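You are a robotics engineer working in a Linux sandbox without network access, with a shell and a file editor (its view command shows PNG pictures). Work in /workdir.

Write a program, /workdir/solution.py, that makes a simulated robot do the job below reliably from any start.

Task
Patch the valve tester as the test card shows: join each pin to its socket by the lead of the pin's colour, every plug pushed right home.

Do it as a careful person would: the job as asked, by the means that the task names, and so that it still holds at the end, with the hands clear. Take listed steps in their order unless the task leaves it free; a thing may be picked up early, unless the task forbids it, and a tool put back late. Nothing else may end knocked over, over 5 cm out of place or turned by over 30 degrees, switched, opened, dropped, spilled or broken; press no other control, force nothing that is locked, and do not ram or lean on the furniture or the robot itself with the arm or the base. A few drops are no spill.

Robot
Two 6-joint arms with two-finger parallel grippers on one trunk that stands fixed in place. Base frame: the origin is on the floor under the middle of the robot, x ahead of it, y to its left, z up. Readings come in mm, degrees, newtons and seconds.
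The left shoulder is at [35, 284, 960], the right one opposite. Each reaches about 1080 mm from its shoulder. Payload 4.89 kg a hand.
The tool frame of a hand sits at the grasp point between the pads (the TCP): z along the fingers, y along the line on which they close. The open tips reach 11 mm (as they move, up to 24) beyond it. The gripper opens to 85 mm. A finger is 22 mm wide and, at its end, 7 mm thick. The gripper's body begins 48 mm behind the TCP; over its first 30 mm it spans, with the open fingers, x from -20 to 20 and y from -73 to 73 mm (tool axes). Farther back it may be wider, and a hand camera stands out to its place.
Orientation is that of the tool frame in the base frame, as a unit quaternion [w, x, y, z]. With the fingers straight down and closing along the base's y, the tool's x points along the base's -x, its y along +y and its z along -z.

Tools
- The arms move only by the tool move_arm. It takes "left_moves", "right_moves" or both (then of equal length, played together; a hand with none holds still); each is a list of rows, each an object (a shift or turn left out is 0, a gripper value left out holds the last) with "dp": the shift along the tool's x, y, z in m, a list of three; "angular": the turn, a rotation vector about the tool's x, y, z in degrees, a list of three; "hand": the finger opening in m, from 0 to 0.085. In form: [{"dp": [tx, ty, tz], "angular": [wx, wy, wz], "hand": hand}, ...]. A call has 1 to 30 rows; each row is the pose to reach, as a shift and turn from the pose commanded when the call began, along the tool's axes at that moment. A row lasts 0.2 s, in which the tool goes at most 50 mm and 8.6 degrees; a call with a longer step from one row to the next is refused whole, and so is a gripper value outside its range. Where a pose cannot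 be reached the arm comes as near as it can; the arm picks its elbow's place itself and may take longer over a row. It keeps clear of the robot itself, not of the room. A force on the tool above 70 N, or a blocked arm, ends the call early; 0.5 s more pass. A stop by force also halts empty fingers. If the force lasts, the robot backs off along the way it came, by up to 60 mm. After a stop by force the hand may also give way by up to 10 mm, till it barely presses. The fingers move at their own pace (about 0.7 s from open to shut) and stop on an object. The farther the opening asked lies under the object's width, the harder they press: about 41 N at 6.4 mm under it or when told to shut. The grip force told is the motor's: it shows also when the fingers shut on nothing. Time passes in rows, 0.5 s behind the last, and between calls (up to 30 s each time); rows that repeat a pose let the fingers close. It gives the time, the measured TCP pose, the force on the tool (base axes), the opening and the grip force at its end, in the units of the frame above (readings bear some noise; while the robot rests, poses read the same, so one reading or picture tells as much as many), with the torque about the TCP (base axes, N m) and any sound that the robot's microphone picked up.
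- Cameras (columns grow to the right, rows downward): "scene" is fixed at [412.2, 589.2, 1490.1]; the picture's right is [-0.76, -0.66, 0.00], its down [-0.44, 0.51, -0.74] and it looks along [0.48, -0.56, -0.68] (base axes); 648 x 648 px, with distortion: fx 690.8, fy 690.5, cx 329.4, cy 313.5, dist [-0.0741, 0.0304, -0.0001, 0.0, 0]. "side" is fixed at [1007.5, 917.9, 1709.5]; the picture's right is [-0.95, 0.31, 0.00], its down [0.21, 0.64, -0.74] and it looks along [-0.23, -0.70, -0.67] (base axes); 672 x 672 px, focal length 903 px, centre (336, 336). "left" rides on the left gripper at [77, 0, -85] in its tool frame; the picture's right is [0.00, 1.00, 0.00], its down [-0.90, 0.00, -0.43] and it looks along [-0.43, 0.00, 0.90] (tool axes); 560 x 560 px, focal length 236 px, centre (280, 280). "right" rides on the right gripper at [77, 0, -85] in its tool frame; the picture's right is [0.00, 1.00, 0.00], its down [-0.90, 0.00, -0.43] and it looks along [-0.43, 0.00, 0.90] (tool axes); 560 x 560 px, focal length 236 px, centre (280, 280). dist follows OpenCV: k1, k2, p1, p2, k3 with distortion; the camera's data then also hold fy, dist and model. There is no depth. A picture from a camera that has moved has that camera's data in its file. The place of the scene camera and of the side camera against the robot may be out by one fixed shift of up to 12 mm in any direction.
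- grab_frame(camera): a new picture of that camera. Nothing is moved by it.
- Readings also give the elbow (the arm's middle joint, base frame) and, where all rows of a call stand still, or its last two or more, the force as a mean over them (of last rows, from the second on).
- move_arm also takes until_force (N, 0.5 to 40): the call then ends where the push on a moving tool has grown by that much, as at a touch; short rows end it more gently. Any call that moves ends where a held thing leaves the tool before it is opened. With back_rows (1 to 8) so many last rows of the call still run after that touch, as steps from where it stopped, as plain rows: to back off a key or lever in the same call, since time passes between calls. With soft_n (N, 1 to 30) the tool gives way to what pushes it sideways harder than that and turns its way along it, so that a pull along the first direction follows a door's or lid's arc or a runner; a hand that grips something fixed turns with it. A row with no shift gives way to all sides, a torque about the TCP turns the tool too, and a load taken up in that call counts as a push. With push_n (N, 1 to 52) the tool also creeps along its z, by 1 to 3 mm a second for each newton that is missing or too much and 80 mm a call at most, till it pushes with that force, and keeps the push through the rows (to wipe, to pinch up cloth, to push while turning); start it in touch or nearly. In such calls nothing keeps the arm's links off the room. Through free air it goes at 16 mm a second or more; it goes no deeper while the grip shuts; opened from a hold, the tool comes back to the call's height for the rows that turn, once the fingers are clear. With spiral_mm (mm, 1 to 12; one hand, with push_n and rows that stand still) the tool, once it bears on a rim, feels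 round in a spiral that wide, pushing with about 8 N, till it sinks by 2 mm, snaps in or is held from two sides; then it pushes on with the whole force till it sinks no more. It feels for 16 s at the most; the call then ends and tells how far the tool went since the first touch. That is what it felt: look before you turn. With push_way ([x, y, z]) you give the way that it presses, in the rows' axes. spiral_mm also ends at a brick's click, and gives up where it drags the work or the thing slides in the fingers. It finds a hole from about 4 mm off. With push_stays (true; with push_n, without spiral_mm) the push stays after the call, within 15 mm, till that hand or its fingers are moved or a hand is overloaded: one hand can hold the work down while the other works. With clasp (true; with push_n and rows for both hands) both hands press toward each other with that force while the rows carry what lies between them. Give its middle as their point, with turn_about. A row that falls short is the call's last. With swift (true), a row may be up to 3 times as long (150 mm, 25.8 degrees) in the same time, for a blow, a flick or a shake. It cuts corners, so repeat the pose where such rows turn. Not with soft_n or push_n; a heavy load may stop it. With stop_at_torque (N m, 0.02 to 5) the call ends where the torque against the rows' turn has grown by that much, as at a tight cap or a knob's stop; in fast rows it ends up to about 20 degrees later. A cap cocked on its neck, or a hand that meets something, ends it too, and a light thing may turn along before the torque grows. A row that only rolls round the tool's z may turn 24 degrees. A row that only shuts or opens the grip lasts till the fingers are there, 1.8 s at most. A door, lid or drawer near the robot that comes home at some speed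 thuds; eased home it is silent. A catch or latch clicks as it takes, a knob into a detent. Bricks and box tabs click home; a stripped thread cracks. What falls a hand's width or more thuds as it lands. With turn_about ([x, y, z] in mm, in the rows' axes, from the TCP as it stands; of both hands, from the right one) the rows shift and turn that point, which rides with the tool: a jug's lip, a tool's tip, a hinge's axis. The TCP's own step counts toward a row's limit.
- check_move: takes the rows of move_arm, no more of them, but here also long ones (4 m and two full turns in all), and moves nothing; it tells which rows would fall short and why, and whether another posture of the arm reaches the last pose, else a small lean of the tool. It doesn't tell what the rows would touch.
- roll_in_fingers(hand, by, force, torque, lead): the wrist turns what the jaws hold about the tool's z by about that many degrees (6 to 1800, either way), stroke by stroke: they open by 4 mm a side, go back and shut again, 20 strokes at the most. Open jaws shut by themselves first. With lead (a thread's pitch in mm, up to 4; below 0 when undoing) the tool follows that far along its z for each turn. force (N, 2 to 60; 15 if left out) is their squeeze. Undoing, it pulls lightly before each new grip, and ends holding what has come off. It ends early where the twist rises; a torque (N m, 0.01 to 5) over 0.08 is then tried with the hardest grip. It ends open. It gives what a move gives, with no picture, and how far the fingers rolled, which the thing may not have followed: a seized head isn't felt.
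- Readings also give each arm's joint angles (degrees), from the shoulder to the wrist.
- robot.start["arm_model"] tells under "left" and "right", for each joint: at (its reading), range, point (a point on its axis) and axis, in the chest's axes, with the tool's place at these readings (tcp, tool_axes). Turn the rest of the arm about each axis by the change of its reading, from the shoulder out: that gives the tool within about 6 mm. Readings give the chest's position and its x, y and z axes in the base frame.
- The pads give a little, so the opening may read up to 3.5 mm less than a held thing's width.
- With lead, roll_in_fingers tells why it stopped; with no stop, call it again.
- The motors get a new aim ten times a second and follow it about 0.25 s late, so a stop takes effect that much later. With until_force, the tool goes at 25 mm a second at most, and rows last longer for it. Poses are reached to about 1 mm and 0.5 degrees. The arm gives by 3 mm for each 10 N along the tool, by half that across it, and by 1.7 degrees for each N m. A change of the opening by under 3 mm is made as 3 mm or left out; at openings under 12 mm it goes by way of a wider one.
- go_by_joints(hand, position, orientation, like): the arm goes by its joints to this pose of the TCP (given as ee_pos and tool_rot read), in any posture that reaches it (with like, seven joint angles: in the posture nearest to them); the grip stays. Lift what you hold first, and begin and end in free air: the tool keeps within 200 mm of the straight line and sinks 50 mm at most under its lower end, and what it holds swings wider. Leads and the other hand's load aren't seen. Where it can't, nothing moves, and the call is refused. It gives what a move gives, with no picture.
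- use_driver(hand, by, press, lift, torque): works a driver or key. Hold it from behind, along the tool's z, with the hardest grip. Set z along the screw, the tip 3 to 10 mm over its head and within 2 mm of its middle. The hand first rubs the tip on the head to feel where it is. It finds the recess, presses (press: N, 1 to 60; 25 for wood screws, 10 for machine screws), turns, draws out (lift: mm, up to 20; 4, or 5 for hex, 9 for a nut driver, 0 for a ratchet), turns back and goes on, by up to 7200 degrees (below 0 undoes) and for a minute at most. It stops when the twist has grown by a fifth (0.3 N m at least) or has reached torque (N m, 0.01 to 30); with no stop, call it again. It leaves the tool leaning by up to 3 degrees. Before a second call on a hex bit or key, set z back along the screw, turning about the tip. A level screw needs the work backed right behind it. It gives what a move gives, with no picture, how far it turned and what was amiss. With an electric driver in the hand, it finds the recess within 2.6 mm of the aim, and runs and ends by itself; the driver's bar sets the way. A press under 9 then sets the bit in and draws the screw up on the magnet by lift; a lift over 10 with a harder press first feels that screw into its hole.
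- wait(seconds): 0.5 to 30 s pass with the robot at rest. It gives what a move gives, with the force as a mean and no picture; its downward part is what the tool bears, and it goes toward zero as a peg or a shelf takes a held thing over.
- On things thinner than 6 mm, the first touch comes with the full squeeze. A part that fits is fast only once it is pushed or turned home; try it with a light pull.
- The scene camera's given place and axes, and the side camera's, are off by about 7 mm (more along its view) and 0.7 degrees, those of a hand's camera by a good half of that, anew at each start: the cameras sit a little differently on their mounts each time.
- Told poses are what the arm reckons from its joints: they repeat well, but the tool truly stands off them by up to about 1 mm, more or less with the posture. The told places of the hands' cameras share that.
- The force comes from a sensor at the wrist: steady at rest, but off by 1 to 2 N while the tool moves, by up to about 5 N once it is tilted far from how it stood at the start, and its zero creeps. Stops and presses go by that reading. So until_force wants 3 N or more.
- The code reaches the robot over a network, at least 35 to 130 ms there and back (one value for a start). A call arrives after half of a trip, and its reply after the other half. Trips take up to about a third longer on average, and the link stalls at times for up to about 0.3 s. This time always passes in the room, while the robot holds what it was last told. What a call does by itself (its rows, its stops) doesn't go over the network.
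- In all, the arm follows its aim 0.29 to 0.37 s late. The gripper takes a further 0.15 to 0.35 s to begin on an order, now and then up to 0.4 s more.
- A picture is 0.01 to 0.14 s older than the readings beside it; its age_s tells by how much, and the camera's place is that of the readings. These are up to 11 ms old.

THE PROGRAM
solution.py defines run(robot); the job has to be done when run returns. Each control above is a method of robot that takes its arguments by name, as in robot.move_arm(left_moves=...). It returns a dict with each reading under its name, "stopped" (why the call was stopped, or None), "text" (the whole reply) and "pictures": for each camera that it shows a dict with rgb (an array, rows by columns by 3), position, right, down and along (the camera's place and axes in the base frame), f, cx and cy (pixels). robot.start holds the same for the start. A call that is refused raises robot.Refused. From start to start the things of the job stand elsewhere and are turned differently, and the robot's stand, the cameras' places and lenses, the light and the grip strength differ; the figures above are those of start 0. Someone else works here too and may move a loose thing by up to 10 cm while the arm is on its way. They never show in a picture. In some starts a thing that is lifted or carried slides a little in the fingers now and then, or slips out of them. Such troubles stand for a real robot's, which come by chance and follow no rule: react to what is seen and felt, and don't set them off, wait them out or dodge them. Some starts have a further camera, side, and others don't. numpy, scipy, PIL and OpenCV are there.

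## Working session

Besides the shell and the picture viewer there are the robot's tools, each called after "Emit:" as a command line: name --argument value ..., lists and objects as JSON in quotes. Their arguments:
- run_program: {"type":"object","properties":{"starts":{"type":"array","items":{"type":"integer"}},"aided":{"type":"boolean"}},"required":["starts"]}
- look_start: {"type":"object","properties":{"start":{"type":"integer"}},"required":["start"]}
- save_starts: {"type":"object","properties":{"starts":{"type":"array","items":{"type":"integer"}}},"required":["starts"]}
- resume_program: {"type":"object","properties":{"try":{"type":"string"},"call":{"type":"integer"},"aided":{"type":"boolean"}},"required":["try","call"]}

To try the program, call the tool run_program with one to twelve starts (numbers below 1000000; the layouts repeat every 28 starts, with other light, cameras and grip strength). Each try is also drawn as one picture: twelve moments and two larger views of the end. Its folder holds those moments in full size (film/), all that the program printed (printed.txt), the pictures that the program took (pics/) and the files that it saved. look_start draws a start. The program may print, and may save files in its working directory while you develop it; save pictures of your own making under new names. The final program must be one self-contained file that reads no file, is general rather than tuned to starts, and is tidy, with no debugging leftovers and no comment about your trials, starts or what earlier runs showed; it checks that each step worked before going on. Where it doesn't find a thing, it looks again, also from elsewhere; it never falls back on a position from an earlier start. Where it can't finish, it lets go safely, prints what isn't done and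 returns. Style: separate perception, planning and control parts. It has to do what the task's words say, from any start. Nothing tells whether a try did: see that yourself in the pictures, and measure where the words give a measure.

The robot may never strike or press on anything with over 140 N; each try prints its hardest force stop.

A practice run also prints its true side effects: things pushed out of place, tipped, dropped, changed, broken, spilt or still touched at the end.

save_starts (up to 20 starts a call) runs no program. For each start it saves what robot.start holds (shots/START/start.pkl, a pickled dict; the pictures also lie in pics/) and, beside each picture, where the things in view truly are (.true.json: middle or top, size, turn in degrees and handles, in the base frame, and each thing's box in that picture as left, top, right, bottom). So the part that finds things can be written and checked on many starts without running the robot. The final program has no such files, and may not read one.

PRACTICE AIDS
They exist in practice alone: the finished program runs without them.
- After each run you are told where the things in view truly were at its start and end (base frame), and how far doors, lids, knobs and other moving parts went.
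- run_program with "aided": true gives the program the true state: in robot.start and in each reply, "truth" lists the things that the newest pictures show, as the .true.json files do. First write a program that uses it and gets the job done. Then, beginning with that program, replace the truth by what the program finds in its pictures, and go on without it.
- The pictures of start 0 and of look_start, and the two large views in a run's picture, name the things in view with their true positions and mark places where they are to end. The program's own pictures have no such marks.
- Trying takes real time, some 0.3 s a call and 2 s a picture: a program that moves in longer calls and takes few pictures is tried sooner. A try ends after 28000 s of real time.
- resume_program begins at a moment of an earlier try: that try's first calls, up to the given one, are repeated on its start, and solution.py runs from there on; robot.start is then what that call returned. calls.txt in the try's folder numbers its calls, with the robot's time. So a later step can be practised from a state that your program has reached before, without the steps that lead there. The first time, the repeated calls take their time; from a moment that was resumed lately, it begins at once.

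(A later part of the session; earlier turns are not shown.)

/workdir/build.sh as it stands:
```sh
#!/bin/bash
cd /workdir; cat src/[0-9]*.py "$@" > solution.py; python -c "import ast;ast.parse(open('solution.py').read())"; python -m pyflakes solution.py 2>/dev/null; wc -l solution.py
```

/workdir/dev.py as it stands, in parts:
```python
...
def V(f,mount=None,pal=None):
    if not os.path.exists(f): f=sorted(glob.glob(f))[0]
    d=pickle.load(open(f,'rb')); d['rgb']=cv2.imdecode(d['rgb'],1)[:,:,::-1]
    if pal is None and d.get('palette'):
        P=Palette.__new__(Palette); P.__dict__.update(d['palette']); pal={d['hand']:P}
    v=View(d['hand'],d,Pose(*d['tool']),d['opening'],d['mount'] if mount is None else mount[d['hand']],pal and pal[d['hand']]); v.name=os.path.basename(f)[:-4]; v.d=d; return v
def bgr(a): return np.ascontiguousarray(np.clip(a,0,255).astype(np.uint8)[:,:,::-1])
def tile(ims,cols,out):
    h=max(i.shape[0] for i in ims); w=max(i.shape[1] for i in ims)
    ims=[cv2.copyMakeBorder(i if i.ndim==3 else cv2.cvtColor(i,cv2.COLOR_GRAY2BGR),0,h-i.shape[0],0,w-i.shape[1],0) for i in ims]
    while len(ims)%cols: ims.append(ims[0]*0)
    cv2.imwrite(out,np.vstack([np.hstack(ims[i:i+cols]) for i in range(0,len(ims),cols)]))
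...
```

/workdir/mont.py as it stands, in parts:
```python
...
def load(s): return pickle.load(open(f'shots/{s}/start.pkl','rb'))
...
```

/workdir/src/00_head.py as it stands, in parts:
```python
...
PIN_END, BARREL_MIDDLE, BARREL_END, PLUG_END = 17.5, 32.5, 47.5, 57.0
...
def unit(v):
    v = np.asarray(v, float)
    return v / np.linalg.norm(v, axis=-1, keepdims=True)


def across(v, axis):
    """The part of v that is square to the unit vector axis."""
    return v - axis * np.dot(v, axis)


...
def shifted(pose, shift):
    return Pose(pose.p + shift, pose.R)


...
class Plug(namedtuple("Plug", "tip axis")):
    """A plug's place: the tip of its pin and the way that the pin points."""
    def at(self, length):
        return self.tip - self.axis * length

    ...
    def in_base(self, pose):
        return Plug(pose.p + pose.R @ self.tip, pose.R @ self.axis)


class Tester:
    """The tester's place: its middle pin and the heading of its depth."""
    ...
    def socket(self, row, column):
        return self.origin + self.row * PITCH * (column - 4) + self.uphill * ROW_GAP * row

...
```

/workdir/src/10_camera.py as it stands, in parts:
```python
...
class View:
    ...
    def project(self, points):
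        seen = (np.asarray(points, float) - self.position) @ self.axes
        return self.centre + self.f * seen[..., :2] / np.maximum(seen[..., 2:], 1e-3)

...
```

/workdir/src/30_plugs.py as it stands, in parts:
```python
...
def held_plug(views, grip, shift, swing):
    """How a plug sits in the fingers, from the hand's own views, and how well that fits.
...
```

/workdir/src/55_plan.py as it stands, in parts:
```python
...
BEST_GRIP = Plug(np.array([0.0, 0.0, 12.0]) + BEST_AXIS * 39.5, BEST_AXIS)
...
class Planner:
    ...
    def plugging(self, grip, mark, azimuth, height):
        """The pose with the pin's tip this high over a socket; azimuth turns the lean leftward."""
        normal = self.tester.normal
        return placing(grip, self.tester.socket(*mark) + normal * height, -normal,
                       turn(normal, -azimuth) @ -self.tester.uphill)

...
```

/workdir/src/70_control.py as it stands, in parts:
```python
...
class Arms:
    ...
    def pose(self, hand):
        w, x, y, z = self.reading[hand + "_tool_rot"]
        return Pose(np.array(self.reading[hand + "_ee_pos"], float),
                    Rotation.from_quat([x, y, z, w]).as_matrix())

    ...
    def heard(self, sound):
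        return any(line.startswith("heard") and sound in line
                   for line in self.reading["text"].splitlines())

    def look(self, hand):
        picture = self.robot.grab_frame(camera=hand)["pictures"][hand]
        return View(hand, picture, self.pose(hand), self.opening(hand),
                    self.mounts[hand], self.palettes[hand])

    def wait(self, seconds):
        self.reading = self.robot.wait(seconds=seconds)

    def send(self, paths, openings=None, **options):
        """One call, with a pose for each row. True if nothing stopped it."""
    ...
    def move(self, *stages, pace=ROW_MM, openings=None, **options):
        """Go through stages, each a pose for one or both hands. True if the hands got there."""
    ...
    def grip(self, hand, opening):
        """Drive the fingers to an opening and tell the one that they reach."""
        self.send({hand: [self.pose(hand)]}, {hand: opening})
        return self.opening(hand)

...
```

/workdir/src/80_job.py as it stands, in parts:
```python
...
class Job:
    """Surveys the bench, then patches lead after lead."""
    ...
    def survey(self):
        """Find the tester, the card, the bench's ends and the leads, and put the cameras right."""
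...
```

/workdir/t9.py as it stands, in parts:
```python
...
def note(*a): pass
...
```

```bash
cd /workdir; cat dev.py show.py t17.py t9.py e5.py; ls runs/007_start6 | head -80; cat runs/007_start6/log.txt | cut -c1-260 | tail -60
```

```text
import glob,pickle,time,os,sys,json,re
exec(''.join(open(f).read() for f in sorted(glob.glob('/workdir/src/[0-9]*.py'))))
np.set_printoptions(precision=1, suppress=True, linewidth=200)
def V(f,mount=None,pal=None):
    if not os.path.exists(f): f=sorted(glob.glob(f))[0]
    d=pickle.load(open(f,'rb')); d['rgb']=cv2.imdecode(d['rgb'],1)[:,:,::-1]
    if pal is None and d.get('palette'):
        P=Palette.__new__(Palette); P.__dict__.update(d['palette']); pal={d['hand']:P}
    v=View(d['hand'],d,Pose(*d['tool']),d['opening'],d['mount'] if mount is None else mount[d['hand']],pal and pal[d['hand']]); v.name=os.path.basename(f)[:-4]; v.d=d; return v
def bgr(a): return np.ascontiguousarray(np.clip(a,0,255).astype(np.uint8)[:,:,::-1])
def tile(ims,cols,out):
    h=max(i.shape[0] for i in ims); w=max(i.shape[1] for i in ims)
    ims=[cv2.copyMakeBorder(i if i.ndim==3 else cv2.cvtColor(i,cv2.COLOR_GRAY2BGR),0,h-i.shape[0],0,w-i.shape[1],0) for i in ims]
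    while len(ims)%cols: ims.append(ims[0]*0)
    cv2.imwrite(out,np.vstack([np.hstack(ims[i:i+cols]) for i in range(0,len(ims),cols)]))
def calib(run):
    o,y,m=pickle.load(open(run+'/calib.pkl','rb'))[:3]; return Tester(o,y),m
def draw(im,v,plug,col=(0,255,255),k=1,off=(0,0)):
    side=unit(np.cross(plug.axis,plug.middle-v.position))
    pts=[plug.at(s)+side*t for s,t in [(0,0),(17.5,0),(17.5,6),(47.5,6),(47.5,-6),(17.5,-6),(17.5,0)]]
    cv2.polylines(im,[np.round(((v.project(np.array(pts))-off+0.5)*k-0.5)*16).astype(np.int32)],False,col,1,cv2.LINE_AA,4)
def truth(s):
    out={}
    for f in glob.glob(f'/workdir/shots/{s%28}/pics/*.true.json'):
        for t in json.load(open(f))['things']:
            if t['name'].endswith('plug'): out[tuple(t['centre'])]=t
    return list(out.values())
from dev import *
out,cols,size=sys.argv[1],int(sys.argv[2]),int(sys.argv[3]); ims=[]
for f in sys.argv[4:]:
    im=bgr(V(f).rgb) if f.endswith('pkl') else cv2.imread(f)
    im=cv2.resize(im,(size,size),interpolation=cv2.INTER_CUBIC if size>im.shape[0] else cv2.INTER_AREA)
    cv2.putText(im,f.split('start')[-1][:-4],(4,14),0,0.45,(255,255,255),1); ims.append(im)
tile(ims,cols,out)
from dev import *
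ims=[]
def ang(p): return np.degrees(np.arctan2(p.axis[0],p.axis[2]))
def drawe(im,v,plug,k,off,edges=HELD_EDGES):
    length, offset, bulge, cap, forward, aside, weight = (c[:, None] for c in edges)
    c=plug.tip-plug.axis*length; r=unit(c-v.position); s=unit(np.cross(plug.axis,r)); f=np.cross(r,s); cs=np.abs(r@plug.axis)[:,None]
    for q in v.project(c+s*offset+f*(bulge*cs+cap)): cv2.circle(im,tuple(np.round(((q-off+0.5)*k-0.5)*16).astype(int)),20,(0,255,0),-1,cv2.LINE_AA,4)
def show(v,p,label=''):
    c=v.project(BEST_GRIP.in_base(v.tool).middle).round().astype(int); off=c-[25,75]; k=4
    im=cv2.resize(bgr(255*(v.rgb/255)**0.7)[off[1]:off[1]+140,off[0]:off[0]+50],None,fx=k,fy=k,interpolation=cv2.INTER_CUBIC); drawe(im,v,p.in_base(v.tool),k,off)
    cv2.putText(im,label,(2,12),0,0.4,(255,255,255),1); return im
if __name__=='__main__':
  for S in sys.argv[1:]:
    last={}
    for f in sorted(glob.glob(S+'/s*.pkl')):
        n=os.path.basename(f)
        if not re.search('take_hanging|plug_first|plug_in',n): continue
        v=V(f)
        if not 10<v.opening<14: last[v.hand]=0; continue
        last[v.hand]=last.get(v.hand,0)+1
        if last[v.hand]>3: continue
        t=time.time(); p,fit=held_plug([v],BEST_GRIP,5,8); ray=unit(BEST_GRIP.tip-v.tool.R.T@(v.position-v.tool.p)); d=p.tip-BEST_GRIP.tip
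        if last[v.hand]==1: print()
        print(f'{S[-2:]} {n[:6]}{n.split("_")[-1][:3]} [ray {d@ray:.1f} perp {d@np.cross(EY,ray):.2f} y {d[1]:.1f} a {ang(p):.0f} f {fit:.2f}]',end=' ')
        ims.append(show(v,p,n[:9]))
  print(time.time()-t); tile(ims[:18],9,'v/a.png')
from dev import *
def note(*a): pass
for s in map(int,sys.argv[1:]):
    run=f'runs/005_start{s}'; T,m=calib(run)
    pal={h:Palette([V(f,m) for f in sorted(glob.glob(run+f'/s0*_{h}_run.pkl'))[-4:]],T) for h in HANDS}
    vs=[V(f,m,pal) for f in sorted(glob.glob(run+'/*leads.pkl'))]; cv=[V(f,m,pal) for f in sorted(glob.glob(run+'/*card.pkl'))]
    P=Planner(pickle.load(open(f'shots/{s}/start.pkl','rb'))); P.tester=T; P.card,_=find_card(cv,T); P.front,P.wall=bench_ends(vs,T)
    finds=lying_leads(vs,T); leads={c:[f.plug for f in p] for c,p in finds.items()}
    cov=set().union(*[covered_leads(v,leads,T.bench) for v in vs]); tg={c:SOCKET_ROW.index(CARD[c]) for c in PIN_ROW}
    order=patching_order(tg,cov); print(s,len(leads),cov,order,P.station())
    for h in HANDS:
        t=time.time(); H=P.holding(h,BEST_GRIP); print('  hold',h,H.p,*tilt_and_roll(H.R),BEST_GRIP.in_base(H).axis,[round(P.margin({h:H,OTHER[h]:w},{h:12,OTHER[h]:45})) for w in P.watching(OTHER[h],P.station())],'%.1f'%(time.time()-t))
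    for c in order:
        t=time.time(); plugs=leads[c]; hand="left" if T.local(plugs[0].middle)[1] < 0 else "right"
        view=min((v for v in vs if v.hand==hand),key=lambda v:np.linalg.norm(v.position-plugs[0].middle))
        try:
            _,plug,pose,ap=P.pick([hand],plugs,lambda p:25*clutter_under(view,p,T.bench))
            g=plug.in_tool(pose); H=P.holding(hand,Plug(g.tip*(1,0,1),unit(g.axis*(1,0,1))))
            txt=f"lean {angle_between(pose.R[:,2],-UP):.0f} skew {np.degrees(np.arcsin(g.axis[1])):.0f} tilt {np.degrees(np.arcsin(pose.R[2,1])):.0f} m {P.margin({hand:ap},{hand:26}):.0f} cl {clutter_under(view,pose,T.bench):.2f} hold {H.p} {tilt_and_roll(H.R)[0]} {tilt_and_roll(H.R)[1]:.0f}"
        except Setback as e: txt='FAIL '+str(e)
        up,lo=(1,tg[c]),(0,PIN_ROW.index(c))
        print(f'  {c:7s}',txt,[(h[0],'%.1f/%d %.1f/%d'%(*P.plugging_way(h,BEST_GRIP,up),*P.plugging_way(OTHER[h],BEST_GRIP,lo))) for h in HANDS],'%.1f'%(time.time()-t))
        P.patched.append((up,lo))
def run(robot):
    job=Job(robot); A=job.arms; TAG[0]='_yellow'
    p0=A.pose('left')
    for d in (0,10,20,30,45,0):
        A.move({'left':backed(p0,d)},pace=10); A.wait(3)
        r=robot.grab_frame(camera='left'); note(d,[(t['name'],t['centre'],t.get('yaw'),t.get('tilt'),t.get('corners')) for t in r['truth'] if 'yellow' in t['name']])
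        if d in (0,45): peek(job,'scene','right')
    try: peek(job,'side')
    except Exception as e: print(e)
calls.txt
film
film.png
log.txt
pics
printed.txt
s001_left_survey.pkl
s002_left_views_from.pkl
s003_left_views_from.pkl
s004_left_views_from.pkl
s005_left_views_from.pkl
s006_left_views_from.pkl
s007_left_survey.pkl
s008_left_views_from.pkl
s009_left_views_from.pkl
s010_right_views_from.pkl
s011_right_views_from.pkl
s012_right_views_from.pkl
s013_right_views_from.pkl
s014_right_views_from.pkl
s015_right_survey.pkl
s016_right_views_from.pkl
s017_right_views_from.pkl
s018_right_pick_up_blue.pkl
s019_right_pick_up_blue.pkl
s020_left_watch_hanging_blue.pkl
s021_left_watch_hanging_blue.pkl
s022_left_watch_hanging_blue.pkl
s023_left_take_hanging_blue.pkl
s024_left_take_hanging_blue.pkl
s025_right_watch_hanging_blue.pkl
s026_right_watch_hanging_blue.pkl
s027_right_watch_hanging_blue.pkl
s028_right_take_hanging_blue.pkl
s029_right_take_hanging_blue.pkl
s030_left_plug_first_blue.pkl
s031_right_plug_first_blue.pkl
s032_left_plug_in_blue.pkl
s033_left_plug_in_blue.pkl
s034_right_plug_in_blue.pkl
s035_right_plug_in_blue.pkl
s036_left_pick_up_purple.pkl
s037_left_pick_up_purple.pkl
s038_right_watch_hanging_purple.pkl
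s039_right_watch_hanging_purple.pkl
s040_right_watch_hanging_purple.pkl
s041_right_take_hanging_purple.pkl
s042_right_take_hanging_purple.pkl
s043_left_watch_hanging_purple.pkl
s044_left_watch_hanging_purple.pkl
s045_left_watch_hanging_purple.pkl
s046_left_take_hanging_purple.pkl
s047_left_take_hanging_purple.pkl
s048_left_plug_first_purple.pkl
s049_right_plug_first_purple.pkl
s050_left_plug_in_purple.pkl
s051_left_plug_in_purple.pkl
s052_right_plug_in_purple.pkl
s053_right_plug_in_purple.pkl
s054_right_pick_up_yellow.pkl
s055_right_pick_up_yellow.pkl
s056_left_watch_hanging_yellow.pkl
s057_left_watch_hanging_yellow.pkl
s058_left_watch_hanging_yellow.pkl
s059_left_take_hanging_yellow.pkl
s060_left_take_hanging_yellow.pkl
s061_right_watch_hanging_yellow.pkl
s062_right_watch_hanging_yellow.pkl
s063_right_watch_hanging_yellow.pkl
s064_right_take_hanging_yellow.pkl
s065_right_take_hanging_yellow.pkl
s066_left_plug_first_yellow.pkl
s067_right_plug_first_yellow.pkl
s068_right_plug_in_yellow.pkl
s069_right_plug_in_yellow.pkl
s070_left_plug_in_yellow.pkl
s071_left_plug_in_yellow.pkl
s072_left_plug_in_yellow.pkl
s073_left_patch_yellow.pkl
s074_right_patch_yellow.pkl
   [276] plug_in t=646.6 real=1253 n=9  L [767.9 -37.4 828.5] e=2.8/0.9 F=[-2.1 -0.2 -2.2] o=11.2  [stops so far: 2, the hardest at 70 N]
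SETBACK yellow the plug did not go home
   [278] snap s109_left_patch_yellow
   [279] snap s110_right_patch_yellow
   [280] snap s111_scene_patch_yellow.jpg
   truth [[[798.00, -44.00, 826.00], -105.00, 85], [[840.00, -140.00, 811.00], 118.00, 20]]
   [281] plug_second t=651.7 real=1268 n=13  L [765.9 -36.6 831. ] e=0.6/0.4 F=[-2.5 -0.4 -1. ] o=11.2  [stops so far: 2, the hardest at 70 N]
   [282] snap s112_left_plug_in_yellow
   [283] plug_in t=654.5 real=1274 n=10 {'until_force': 4} L [772.3 -36.7 814.6] e=0.4/0.4 F=[-2.3 -0.1 -1.1] o=11.2  [stops so far: 2, the hardest at 70 N]
   [284] plug_in t=672.4 real=1322 n=3 {'push_n': 30, 'spiral_mm': 4} L [776.4 -36.8 804.1] e=11.3/1.0 F=[-5.8 -0.9  3.8] o=11.2  [the left tool went since the first touch: [0.3, 0.1, 0.1], stops so far: 2, the hardest at 70 N]
INSERT yellow left [0, 3] 15.00 touch -12.18 pushed -23.43 False [0.5 0.1 0.2]
   [285] snap s113_left_plug_in_yellow
   [286] plug_in t=689.3 real=1365 n=3 {'push_n': 48, 'spiral_mm': 2} L [777.3 -37.7 804.5] e=1.3/0.4 F=[-7.4  0.9  5.5] o=11.2  [the left tool went since the first touch: [1.1, -1.0, 0.3], stops so far: 2, the hardest at 70 N]
INSERT again -23.33 False
   [287] snap s114_left_plug_in_yellow
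   [288] plug_in t=691.9 real=1371 n=9  L [768.3 -37.4 826.9] e=4.3/1.1 F=[-2.4 -0.2 -1.9] o=11.2  [stops so far: 2, the hardest at 70 N]
SETBACK yellow the plug did not go home
   [290] snap s115_left_patch_yellow
   [291] snap s116_right_patch_yellow
   [292] snap s117_scene_patch_yellow.jpg
   truth [[[798.00, -44.00, 825.00], -105.00, 85], [[840.00, -140.00, 811.00], 118.00, 20]]
   [293] plug_second t=697.0 real=1384 n=13  L [765.9 -36.5 830.8] e=0.5/0.2 F=[-2.1  0.  -1.6] o=11.2  [stops so far: 2, the hardest at 70 N]
   [294] snap s118_left_plug_in_yellow
   [295] plug_in t=699.8 real=1391 n=10 {'until_force': 4} L [771.9 -36.6 814.3] e=0.5/0.2 F=[-2.8 -0.2 -1.4] o=11.2  [stops so far: 2, the hardest at 70 N]
   [296] plug_in t=717.7 real=1444 n=3 {'push_n': 30, 'spiral_mm': 4} L [775.  -37.9 803.6] e=11.2/1.2 F=[-8.5  0.2  5.3] o=11.2  [the left tool went since the first touch: [-1.1, -0.4, -0.4], stops so far: 2, the hardest at 70 N]
INSERT yellow left [0, 3] 15.00 touch -12.31 pushed -23.39 False [-0.6  1.1 -0.2]
   [297] snap s119_left_plug_in_yellow
   [298] plug_in t=734.6 real=1492 n=3 {'push_n': 48, 'spiral_mm': 2} L [776.4 -38.7 804.1] e=1.7/0.2 F=[-6.7  1.8  5. ] o=11.2  [the left tool went since the first touch: [1.5, -0.6, 0.5], stops so far: 2, the hardest at 70 N]
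INSERT again -23.42 False
   [299] snap s120_left_plug_in_yellow
   [300] plug_in t=737.2 real=1500 n=9  L [767.3 -37.7 827.1] e=3.8/0.6 F=[-2.4 -0.5 -2.4] o=11.2  [stops so far: 2, the hardest at 70 N]
SETBACK yellow the plug did not go home
   [302] snap s121_left_patch_yellow
   [303] snap s122_right_patch_yellow
   [304] snap s123_scene_patch_yellow.jpg
   truth [[[797.00, -44.00, 825.00], -105.00, 85], [[840.00, -140.00, 811.00], 119.00, 20]]
Traceback (most recent call last):
  File "solution.py", line 1577, in run
    job.patch(c)
    ~~~~~~~~~^^^
  File "solution.py", line 1569, in _patch2
    TAG[0]='_'+c; self.arms._grips=self.grips; note('=====',c); return _patch(self,c)
                                                                       ~~~~~~^^^^^^^^
  File "solution.py", line 1506, in patch
    self.step(colour)
    ~~~~~~~~~^^^^^^^^
  File "solution.py", line 1491, in step
    self.plug_second(colour) if self.grips else self.pull_out(colour)
    ~~~~~~~~~~~~~~~~^^^^^^^^
  File "solution.py", line 1479, in plug_second
    self.plug_in(hand, colour, mark, way)
    ~~~~~~~~~~~~^^^^^^^^^^^^^^^^^^^^^^^^^
  File "solution.py", line 1438, in plug_in
    raise Setback("the plug did not go home")
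<run_path>.Setback: the plug did not go home

   [305] snap s124_scene_run_yellow.jpg
   truth [[[797.00, -44.00, 825.00], -105.00, 85], [[840.00, -140.00, 811.00], 119.00, 20]]
   [306] snap s125_left_run_yellow
   [307] snap s126_right_run_yellow
```

View /workdir/start0/pics/000_scene.png

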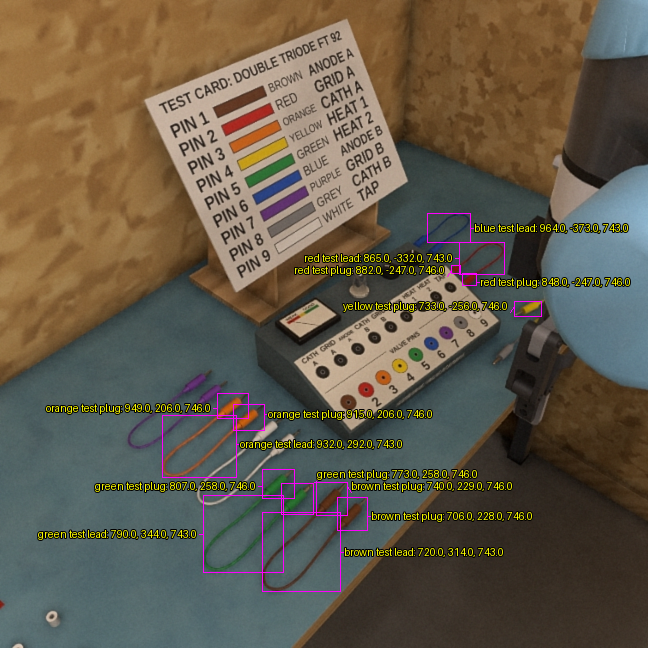

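```bash
cd /workdir; S=runs/007_start6; python show.py v/a.png 3 560 $S/s030*pkl $S/s032*pkl $S/s033*pkl $S/s050*pkl $S/s052*pkl $S/s070*pkl; grep -h INSERT runs/007_start*/log.txt | cut -c1-200 | grep -v again | head -60
```

```text
INSERT blue left [1, 5] 55.00 touch -6.70 pushed -18.30 True [0.6 0.6 0.2]
INSERT blue right [0, 5] -15.00 touch -2.69 pushed -19.15 True [1.1 0.1 0.4]
INSERT purple left [1, 4] 55.00 touch -2.66 pushed -20.32 True [1.  1.3 0.4]
INSERT purple right [0, 6] -15.00 touch -2.04 pushed -2.45 False [-0.7  0.1 -0.3]
INSERT purple right [0, 6] -15.00 touch -2.72 pushed -2.85 False [ 0.  -0.2  0. ]
INSERT purple right [0, 6] -15.00 touch -2.99 pushed -3.18 False [-0.3 -0.4 -0.1]
INSERT purple right [0, 6] -15.00 touch -3.51 pushed -3.62 False [-0.2 -0.1 -0.1]
INSERT purple right [0, 6] -15.00 touch -3.77 pushed -3.84 False [-0.3 -0.5 -0.1]
INSERT purple right [0, 6] -15.00 touch -3.78 pushed -3.76 False [-0.4  0.  -0.1]
INSERT purple right [0, 6] -15.00 touch -3.82 pushed -3.88 False [ 0.  -0.3  0. ]
INSERT purple right [0, 6] -15.00 touch -3.94 pushed -3.96 False [-0.3 -0.7 -0.1]
INSERT purple right [0, 6] -15.00 touch -3.95 pushed -4.03 False [-0.4 -0.6 -0.2]
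INSERT blue left [1, 5] 55.00 touch -5.35 pushed -17.63 True [0.8 0.5 0.3]
INSERT blue right [0, 5] -15.00 touch -0.57 pushed -7.26 False [ 4.6 -3.2  1.7]
INSERT purple left [1, 4] 55.00 touch 0.89 pushed -16.99 True [1.4 1.3 0.5]
INSERT purple right [0, 6] -15.00 touch -1.03 pushed -6.96 False [ 5.1 -3.   1.8]
INSERT blue left [1, 5] 55.00 touch -1.65 pushed -18.42 True [1.3 0.  0.5]
INSERT blue right [0, 5] -15.00 touch -6.69 pushed -19.08 True [ 0.7 -0.4  0.2]
INSERT purple left [1, 4] 55.00 touch -5.91 pushed -18.17 True [ 1.2 -0.3  0.4]
INSERT purple right [0, 6] -15.00 touch -1.24 pushed -19.27 True [ 2.8 -1.3  1. ]
INSERT blue left [1, 5] 55.00 touch -1.42 pushed -19.17 True [0.7 2.6 0.3]
INSERT blue right [0, 5] -15.00 touch -1.30 pushed -8.33 False [ 4.3 -1.3  1.6]
INSERT purple left [1, 4] 55.00 touch 0.23 pushed -18.15 True [1.5 3.5 0.5]
INSERT purple right [0, 6] -15.00 touch -1.27 pushed -19.20 True [ 3.  -0.8  1.1]
INSERT yellow right [1, 6] -75.00 touch -1.56 pushed -18.85 True [ 0.7 -1.7  0.3]
INSERT yellow left [0, 3] 15.00 touch 0.35 pushed -2.49 False [0.3 1.2 0.1]
INSERT yellow left [0, 3] 15.00 touch -11.46 pushed -23.04 False [-0.8  1.1 -0.3]
INSERT yellow left [0, 3] 15.00 touch -12.74 pushed -22.98 False [-0.5  1.4 -0.2]
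INSERT yellow left [0, 3] 15.00 touch -12.23 pushed -22.93 False [-0.6  1.4 -0.2]
INSERT yellow left [0, 3] 15.00 touch -11.94 pushed -23.13 False [-1.3  1.1 -0.5]
INSERT yellow left [0, 3] 15.00 touch -11.45 pushed -23.30 False [-0.6  1.2 -0.2]
INSERT blue left [1, 5] 55.00 touch 0.32 pushed -16.65 True [-0.6 -1.5 -0.2]
INSERT blue right [0, 5] -15.00 touch -2.52 pushed -19.30 True [ 1.5 -1.1  0.6]
INSERT purple left [1, 4] 55.00 touch -4.96 pushed -17.27 True [0.5 0.5 0.2]
INSERT purple right [0, 6] -15.00 touch -1.58 pushed -19.51 True [ 3.2 -1.3  1.1]
INSERT yellow right [1, 6] -75.00 touch -2.57 pushed -18.63 True [ 0.7 -0.4  0.3]
INSERT yellow left [0, 3] 15.00 touch -0.27 pushed -3.60 False [ 3.1 -4.6  1.1]
INSERT yellow left [0, 3] 15.00 touch -12.25 pushed -23.21 False [-0.2  1.1 -0.1]
INSERT yellow left [0, 3] 15.00 touch -12.28 pushed -23.48 False [-1.2 -0.3 -0.5]
INSERT yellow left [0, 3] 15.00 touch -12.13 pushed -23.17 False [-0.2 -0.1 -0.1]
INSERT yellow left [0, 3] 15.00 touch -12.05 pushed -23.42 False [1.2 0.4 0.4]
INSERT yellow left [0, 3] 15.00 touch -11.74 pushed -23.36 False [0.5 0.3 0.2]
INSERT yellow left [0, 3] 15.00 touch -12.00 pushed -23.66 False [-0.6  1.  -0.2]
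INSERT yellow left [0, 3] 15.00 touch -12.18 pushed -23.43 False [0.5 0.1 0.2]
INSERT yellow left [0, 3] 15.00 touch -12.31 pushed -23.39 False [-0.6  1.1 -0.2]
```

View /workdir/v/a.png

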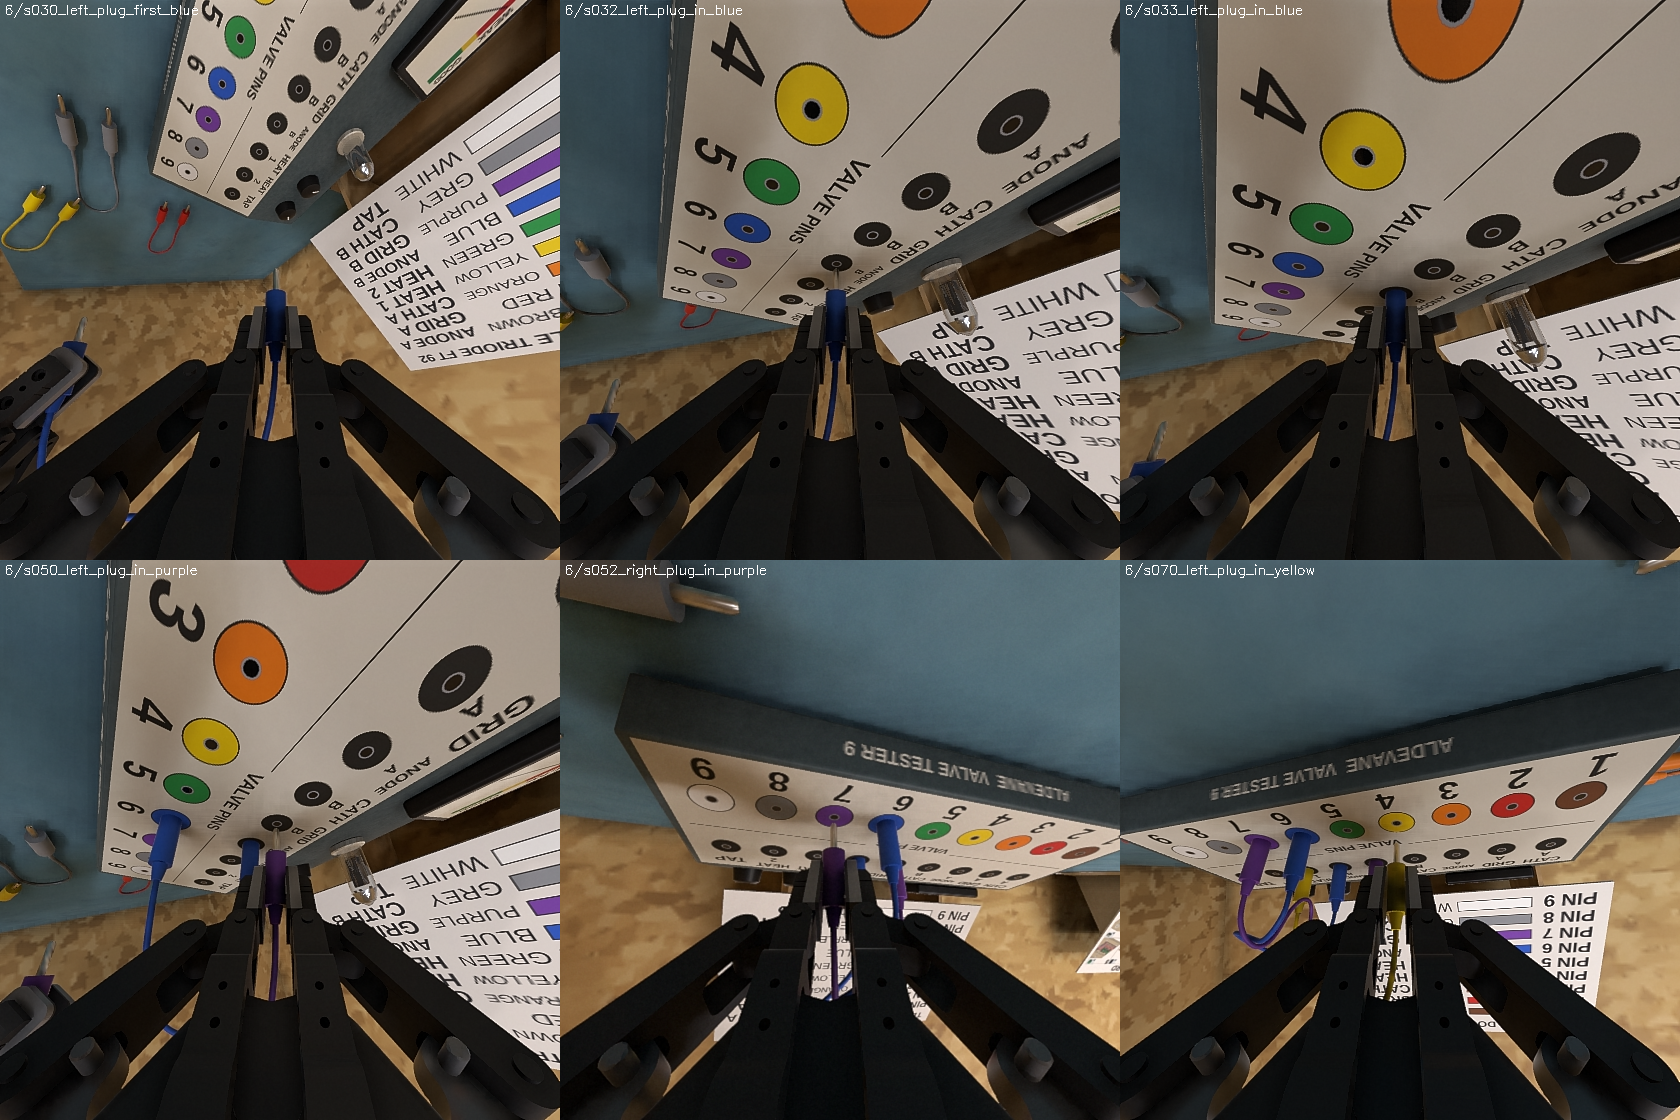

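```bash
cd /workdir; cat > t18.py <<'EOF'
from dev import *
ims=[]
for S in sys.argv[1:]:
    seen=set()
    for f in sorted(glob.glob(S+'/s*plug_in*.pkl')):
        v=V(f); key=(v.hand,f.split('_')[-1])
        if key in seen: continue
        seen.add(key)
        c=v.project(BEST_GRIP.in_base(v.tool).tip).round().astype(int); off=c-[22,22]; k=6
        im=cv2.resize(bgr(255*(v.rgb/255)**0.8)[off[1]:off[1]+60,off[0]:off[0]+44],None,fx=k,fy=k,interpolation=cv2.INTER_CUBIC)
        cv2.putText(im,S[-2:]+' '+v.name[:6],(2,12),0,0.4,(255,255,255),1); ims.append(im)
tile(ims[:21],7,'v/a.png')
EOF
python t18.py runs/007_start{1,4,6,19,25}
```

```text
(no output)
```

View /workdir/v/a.png

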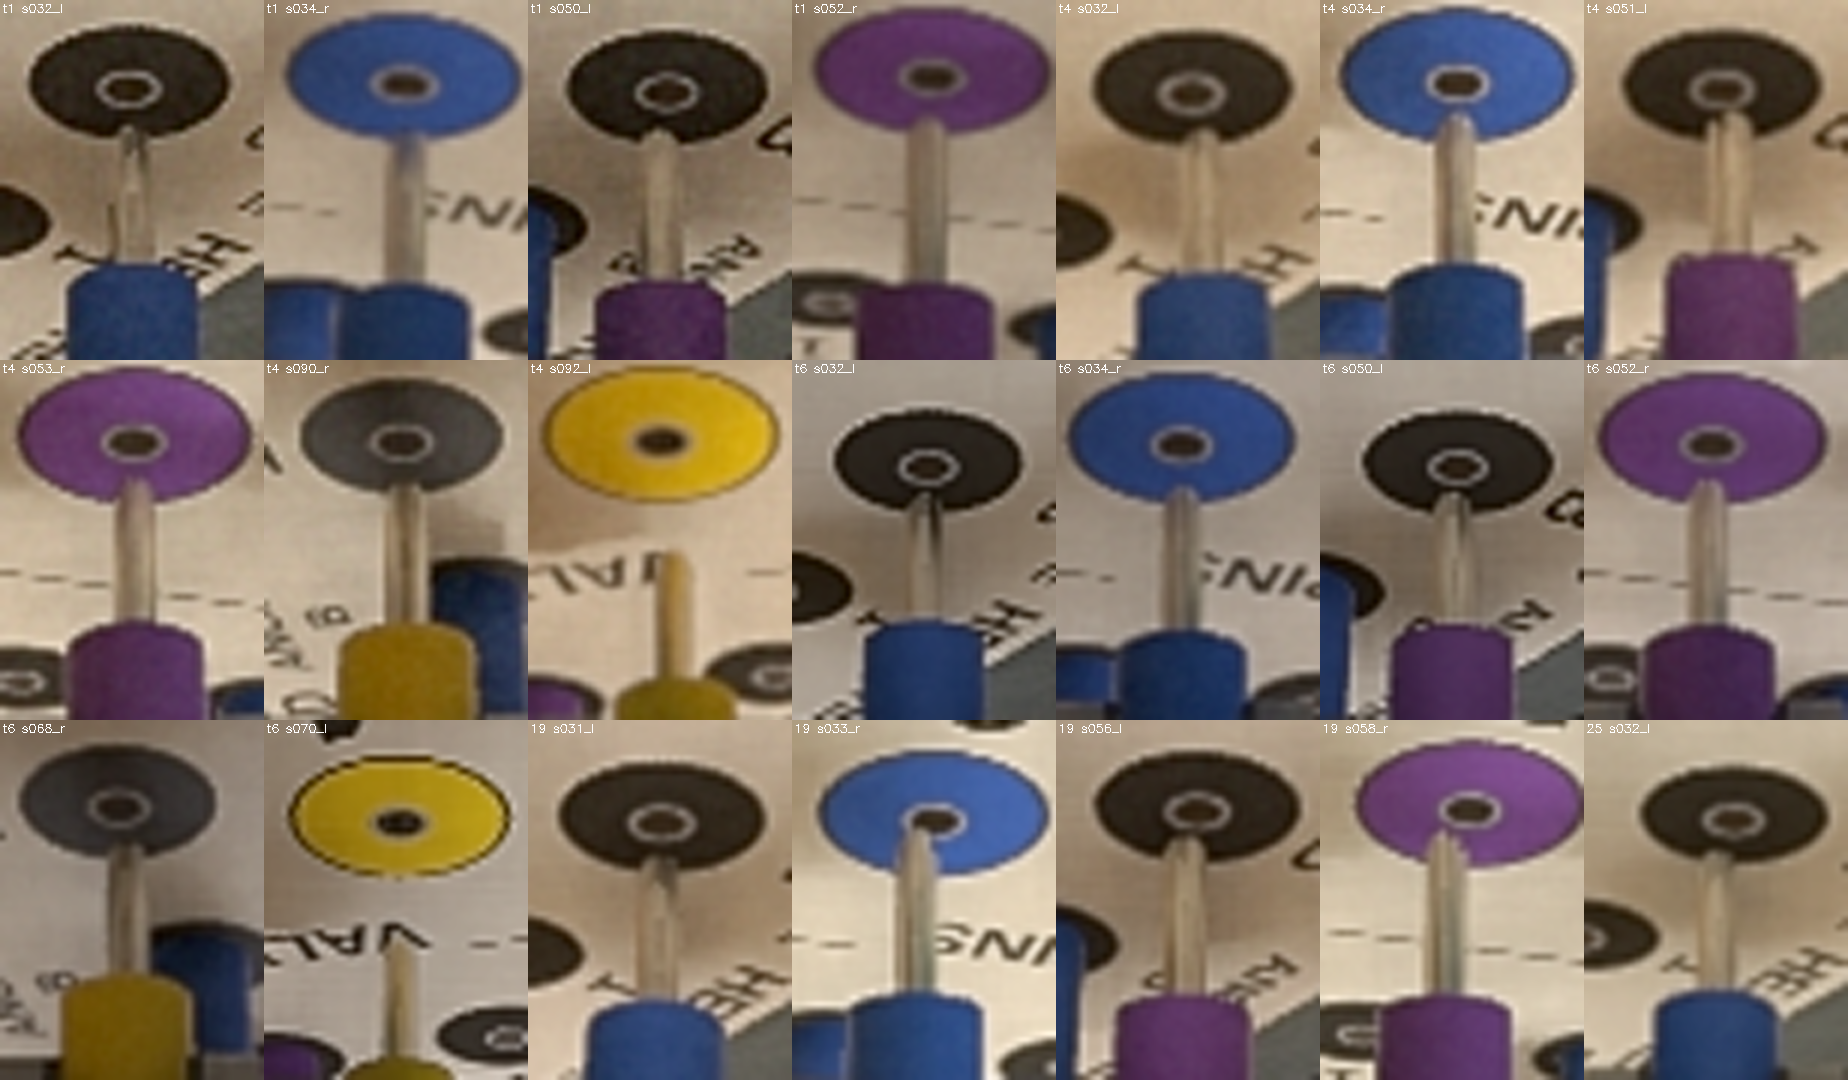

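```bash
cd /workdir; grep -n -A14 "s031_right" runs/007_start6/log.txt | cut -c1-330; sed -n 60,75p runs/007_start6/calls.txt | cut -c1-200
```

```text
91:   [75] snap s031_right_plug_first_blue
92-follow right [1.2 0.4 0. ] 0.03 14
93-   [76] plug_first t=128.1 real=163 n=11  L [ 820.4 -100.1  850.7] e=0.7/0.4 F=[-1.7 -3.2  0.1] o=12.1 R [ 715.4 -204.4  875.1] e=1.0/0.3 F=[0.5 0.2 1.1] o=11.5  
94-   [77] snap s032_left_plug_in_blue
95-   [78] plug_in t=129.9 real=167 n=10 {'until_force': 4} L [821.5 -99.8 846.5] e=12.4/0.4 F=[-1.1 -2.8 -0.5] o=12.1 STOP stopped in row 6 (left hand): the force on the tool changed by as much as was asked; the commanded pose now lies on the row's line 
96-   [79] plug_in t=133.3 real=173 n=3 {'push_n': 30, 'spiral_mm': 4} L [827.1 -98.8 830.4] e=17.1/0.9 F=[-5.1 -2.   1.9] o=12.1 STOP stopped in row 3 (left hand): it sank and bears again, or is held from two sides; the commanded pose is now the measured one [the left tool went since the first touch: [5.3, 0.7, -15.9], heard: s
97-INSERT blue left [1, 5] 55.00 touch 0.32 pushed -16.65 True [-0.6 -1.5 -0.2]
98-   [80] snap s033_left_plug_in_blue
99-   [81] release t=134.7 real=175 n=1  L [827.9 -98.5 829.4] e=1.3/0.0 F=[-2.1 -2.5 -0.2] o=23.6  
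100-   [82] release t=137.6 real=178 n=11  L [738.9 -28.  927.5] e=0.6/0.0 F=[-1.5 -3.3 -0.4] o=23.6  
101-   [83] rest t=140.7 real=180 n=12  L [ 599.1  319.2 1020.8] e=1.4/0.2 F=[-0.5  0.2 -0.5] o=23.6  
102-   [84] plug_second t=144.5 real=187 n=15  R [ 766.6 -107.8  831.1] e=0.7/0.5 F=[0.8 0.6 0.6] o=11.5  
103-   [85] snap s034_right_plug_in_blue
104-   [86] plug_in t=146.7 real=192 n=10 {'until_force': 4} R [ 769.8 -108.2  823.9] e=9.5/0.2 F=[2.  2.3 2. ] o=11.5 STOP stopped in row 8 (right hand): the force on the tool changed by as much as was asked; the commanded pose now lies on the row's lin 
105-   [87] plug_in t=150.7 real=199 n=3 {'push_n': 30, 'spiral_mm': 4} R [ 775.5 -107.1  807.9] e=17.0/1.7 F=[-2.6 -0.5  4.3] o=11.5 STOP stopped in row 3 (right hand): it sank and bears again, or is held from two sides; the commanded pose is now the measured one [the right tool went since the first touch: [5.7, 0.7, -16.1], he
60 104.0 s move_arm
61 105.9 s move_arm
62 107.0 s move_arm
63 111.6 s wait
64 111.6 s grab_frame
65 113.0 s move_arm
66 113.0 s grab_frame
67 115.1 s move_arm
68 115.1 s grab_frame
69 117.0 s move_arm
70 117.0 s grab_frame
71 118.7 s move_arm
72 118.8 s grab_frame
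73 125.0 s move_arm
74 125.0 s grab_frame
75 125.1 s grab_frame
```

```bash
cd /workdir; python - <<'EOF'
from dev import *
np.set_printoptions(precision=3,suppress=True)
o,y,m,p=pickle.load(open('runs/007_start6/survey.pkl','rb')); print(repr(o),y,m)
v=V('runs/007_start6/s032*pkl'); print(v.d['grips'])
EOF
cat > e6.py <<'EOF'
def run(robot):
    job=Job(robot); A=job.arms; TAG[0]='_blue'
    o,y,m,p=_pk.load(open('/workdir/runs/007_start6/survey.pkl','rb')) if False else SURVEY
    T=job.plan.tester=Tester(o,y); A.mounts=m; h='left'; grip=Plug(*map(np.array,GRIP)); mark=(1,5)
    near=job.plan.plugging(grip,mark,55,3)
    def height(): return float((grip.in_base(A.pose(h)).tip-T.socket(*mark))@T.normal)
    def where(): 
        d=grip.in_base(A.pose(h)).tip-T.socket(*mark); return np.array([d@X,d@Y,d@T.normal])
    def force(): 
        d=A.force(h)-F0; return np.array([d@X,d@Y,d@T.normal])
    Y=near.R[:,1]; X=unit(across(near.R[:,0],T.normal))
    def peck(dx,dy,pace=1.2,f=3.5):
        p=shifted(near,X*dx+Y*dy)
        A.move({h:shifted(A.pose(h),T.normal*(3-height()))},{h:p},pace=6); 
        A.send({h:[shifted(p,-T.normal*s) for s in np.arange(pace,13.1,pace)]},until_force=f)
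        note('PECK',dx,dy,'%.2f %.2f %.2f'%tuple(where()),force(),A.reading['stopped'] and A.reading['stopped'][:20])
    A.move({h:near},pace=5); A.wait(0.5); F0=A.force(h)
    peck(0,7); note(A.reading['text']); A.look(h); A.wait(1); note('after wait',where(),force())
    peck(0,7,2.5); peck(0,7,0.6); peck(0,7,1.2,6)
    for dx in (5,4,3.3,2.6,2,1.3,0.6,0,-0.6,-1.3,-2,-3): peck(dx,0); A.look(h)
EOF
grep -n "push_way\|def send" src/*.py | head
```

```text
array([791.135, -72.532, 781.995]) 0.4168580221412491 {'left': array([ 3.331,  0.709, -8.016,  0.109, -0.172, -0.004]), 'right': array([ 2.301,  2.616, -1.304,  0.261,  0.342,  0.454])}
{'left': (array([22.998, -0.   , 44.885]), array([0.574, 0.   , 0.819])), 'right': (array([22.902, -0.   , 44.113]), array([ 0.574, -0.   ,  0.819]))}
src/70_control.py:43:    def send(self, paths, openings=None, **options):
src/70_control.py:96:        self.send({hand: [self.pose(hand)] * 3}, push_n=force, push_way=way.tolist(), **options)
```

```bash
cd /workdir; sed -i "s#    o,y,m,p=_pk.load.*#    o,y,m=[791.135,-72.532,781.995],0.41686,{'left':np.array([3.331,0.709,-8.016,0.109,-0.172,-0.004]),'right':np.array([2.301,2.616,-1.304,0.261,0.342,0.454])}; GRIP=([22.998,0,44.885],[0.574,0,0.819])#" e6.py; ./build.sh dev_hooks.py e6.py
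```

```text
1652 solution.py
```

Emit:
resume_program --try "007_start6" --call 76 --aided true

```text
start 6: the program ran to its end; ended at 180 s after 48 calls; force stops 0; side effects: vt blue lead a is still touched; vt blue lead b is still touched; picture: runs/009_start6/film.png
truly, at the start (base frame, mm): brown test lead middle [684.0, 160.0, 743.0]; brown test plug middle [675.0, 74.0, 746.0], turned 5.0 degrees; brown test plug middle [708.0, 77.0, 746.0], turned 5.0 degrees; red test lead middle [814.0, -421.0, 743.0]; red test plug middle [795.0, -336.0, 746.0], turned 1.0 degrees; red test plug middle [829.0, -335.0, 746.0], turned 1.0 degrees; orange test lead middle [883.0, 242.0, 743.0]; orange test plug middle [865.0, 157.0, 746.0], turned 0.0 degrees; orange test plug middle [899.0, 156.0, 746.0], turned 0.0 degrees; yellow test lead middle [637.0, -427.0, 743.0]; yellow test plug middle [653.0, -341.0, 746.0], turned -22.0 degrees; yellow test plug middle [684.0, -353.0, 746.0], turned -21.0 degrees; green test lead middle [739.0, 251.0, 743.0]; green test plug middle [722.0, 165.0, 746.0], turned 0.0 degrees; green test plug middle [756.0, 165.0, 746.0], turned 0.0 degrees; blue test lead middle [955.0, -398.0, 743.0]
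truly, at the end (base frame, mm): brown test lead middle [684.0, 160.0, 743.0]; brown test plug middle [675.0, 74.0, 746.0], turned 5.0 degrees; brown test plug middle [708.0, 77.0, 746.0], turned 5.0 degrees; red test lead middle [814.0, -421.0, 743.0]; red test plug middle [795.0, -336.0, 746.0], turned 1.0 degrees; red test plug middle [829.0, -335.0, 746.0], turned 1.0 degrees; orange test lead middle [883.0, 242.0, 743.0]; orange test plug middle [865.0, 157.0, 746.0], turned 0.0 degrees; orange test plug middle [899.0, 156.0, 746.0], turned 0.0 degrees; yellow test lead middle [637.0, -427.0, 743.0]; yellow test plug middle [653.0, -341.0, 746.0], turned -22.0 degrees; yellow test plug middle [684.0, -353.0, 746.0], turned -21.0 degrees; green test lead middle [739.0, 251.0, 743.0]; green test plug middle [722.0, 165.0, 746.0], turned 0.0 degrees; green test plug middle [756.0, 165.0, 746.0], turned 0.0 degrees; blue test lead middle [776.0, -164.0, 913.0]
```

```bash
cd /workdir; grep -v "snap\| peck t=" runs/009_start6/log.txt | cut -c1-400
```

```text
   [1] run t=129.0 real=126 n=1  L [ 820.1 -100.   849.3] e=1.3/0.3 F=[-1.6 -2.9 -0.1] o=12.1  
PECK 0 7 -0.37 7.05 1.39 [-0.5 -0.   0.8] stopped in row 5 (le
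time: 133.1
left_ee_pos: [827.2, -97.0, 849.7]
left_tool_rot: [0.41, 0.458, 0.787, -0.057]
left_ft_force: [-1.8, -2.9, 0.7]
left_moment: [0.2, -0.26, 0.36]
left_opening: 12.1
left_grasp_force: 43.3
left_joint angles: [22.5, 58.2, 0.0, 71.2, 177.3, 78.2, -32.7]
left_elbow: [391.1, 275.1, 1184.0]
right_ee_pos: [715.3, -204.4, 875.2]
right_tool_rot: [0.451, -0.217, 0.865, 0.032]
right_ft_force: [0.5, 0.3, 1.2]
right_moment: [-0.09, 0.28, 0.0]
right_opening: 11.5
right_grasp_force: 43.1
right_joint angles: [2.5, 37.4, 0.0, 118.9, 209.0, 77.4, -19.5]
right_elbow: [317.0, -402.2, 1298.1]
left joints allow a turn about the tool's z of: [140.0, -200.0]
chest position: [0.1, 0.1, 960.2]
chest axes: [[1.0, 0.0, 0.0], [0.0, 1.0, 0.0], [0.0, 0.0, 1.0]]
stopped in row 5 (left hand): the force on the tool changed by as much as was asked; the commanded pose now lies on the row's line, as far along as the tool got
after wait [-0.4  7.   1.4] [-0.2 -0.4  0.2]
PECK 0 7 0.02 6.94 1.46 [-0.6  0.1 -0.3] stopped in row 4 (le
PECK 0 7 0.39 6.61 1.51 [-0.9 -0.2  0.1] stopped in row 8 (le
PECK 0 7 -0.60 6.79 1.46 [-0.9  0.2  0.7] stopped in row 6 (le
PECK 5 0 5.39 -0.08 1.67 [-0.7  0.3  0.3] stopped in row 5 (le
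PECK 4 0 3.92 -0.04 0.99 [-1.5  0.1 -0.3] stopped in row 5 (le
PECK 3.30 0 2.22 0.41 -4.18 [-1.8 -0.9 -0.3] stopped in row 8 (le
PECK 2.60 0 2.40 0.25 -4.14 [-1.3 -0.4  0.1] stopped in row 9 (le
PECK 2 0 1.72 0.39 -0.50 [-0.2 -0.3 -0.4] stopped in row 6 (le
PECK 1.30 0 2.01 0.33 -2.57 [-0.4  0.7 -0.3] stopped in row 7 (le
PECK 0.60 0 1.04 0.36 0.29 [-0.1  0.4 -0.5] stopped in row 6 (le
PECK 0 0 -0.01 0.03 1.08 [ 0.1 -0.3 -0.2] stopped in row 5 (le
PECK -0.60 0 0.14 0.22 1.12 [-0.7 -0.4 -0.2] stopped in row 5 (le
PECK -1.30 0 -0.78 0.13 1.49 [-0.5  0.   0.5] stopped in row 5 (le
PECK -2 0 -1.77 0.98 1.38 [-0.3  0.1 -0.1] stopped in row 5 (le
PECK -3 0 -3.05 -0.34 1.71 [-0.3  0.   0.2] stopped in row 4 (le
```

```bash
cd /workdir; python - <<'EOF'
s=open('e6.py').read()
i=s.index("    peck(0,7);")
s=s[:i]+'''    def front(): 
        v=A.look(h); p,fit=held_plug([v],grip,2,3); note('   front px',np.round(v.project(p.in_base(v.tool).at(PIN_END))*10),fit)
    front()
    for f in (8,14):
        for dx,dy in ((7,0),(5.3,0.3),(4.7,0.3),(4.1,0.3),(0.5,0.3),(-0.1,0.3),(-0.7,0.3),(2.3,2.2),(2.3,2.9)): peck(dx,dy,1.5,f); front()
    peck(2.3,0.3,1.5,6)
    for i in range(16):
        A.send({h:[shifted(A.pose(h),-T.normal*1.5)]*3}); note('PUSH',where(),force(),A.heard('snap'))
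        if force()[2]>45: break
    front()
'''
open('e6.py','w').write(s)
EOF
./build.sh dev_hooks.py e6.py
```

```text
1659 solution.py
```

Emit:
resume_program --try "007_start6" --call 76 --aided true

```text
start 6: the program ran to its end; ended at 216 s after 76 calls; force stops 0; side effects: vt blue lead a is still touched; vt blue lead b is still touched; picture: runs/010_start6/film.png
truly, at the start (base frame, mm): brown test lead middle [684.0, 160.0, 743.0]; brown test plug middle [675.0, 74.0, 746.0], turned 5.0 degrees; brown test plug middle [708.0, 77.0, 746.0], turned 5.0 degrees; red test lead middle [814.0, -421.0, 743.0]; red test plug middle [795.0, -336.0, 746.0], turned 1.0 degrees; red test plug middle [829.0, -335.0, 746.0], turned 1.0 degrees; orange test lead middle [883.0, 242.0, 743.0]; orange test plug middle [865.0, 157.0, 746.0], turned 0.0 degrees; orange test plug middle [899.0, 156.0, 746.0], turned 0.0 degrees; yellow test lead middle [637.0, -427.0, 743.0]; yellow test plug middle [653.0, -341.0, 746.0], turned -22.0 degrees; yellow test plug middle [684.0, -353.0, 746.0], turned -21.0 degrees; green test lead middle [739.0, 251.0, 743.0]; green test plug middle [722.0, 165.0, 746.0], turned 0.0 degrees; green test plug middle [756.0, 165.0, 746.0], turned 0.0 degrees; blue test lead middle [955.0, -398.0, 743.0]
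truly, at the end (base frame, mm): brown test lead middle [684.0, 160.0, 743.0]; brown test plug middle [675.0, 74.0, 746.0], turned 5.0 degrees; brown test plug middle [708.0, 77.0, 746.0], turned 5.0 degrees; red test lead middle [814.0, -421.0, 743.0]; red test plug middle [795.0, -336.0, 746.0], turned 1.0 degrees; red test plug middle [829.0, -335.0, 746.0], turned 1.0 degrees; orange test lead middle [883.0, 242.0, 743.0]; orange test plug middle [865.0, 157.0, 746.0], turned 0.0 degrees; orange test plug middle [899.0, 156.0, 746.0], turned 0.0 degrees; yellow test lead middle [637.0, -427.0, 743.0]; yellow test plug middle [653.0, -341.0, 746.0], turned -22.0 degrees; yellow test plug middle [684.0, -353.0, 746.0], turned -21.0 degrees; green test lead middle [739.0, 251.0, 743.0]; green test plug middle [722.0, 165.0, 746.0], turned 0.0 degrees; green test plug middle [756.0, 165.0, 746.0], turned 0.0 degrees; blue test lead middle [774.0, -159.0, 913.0]
```

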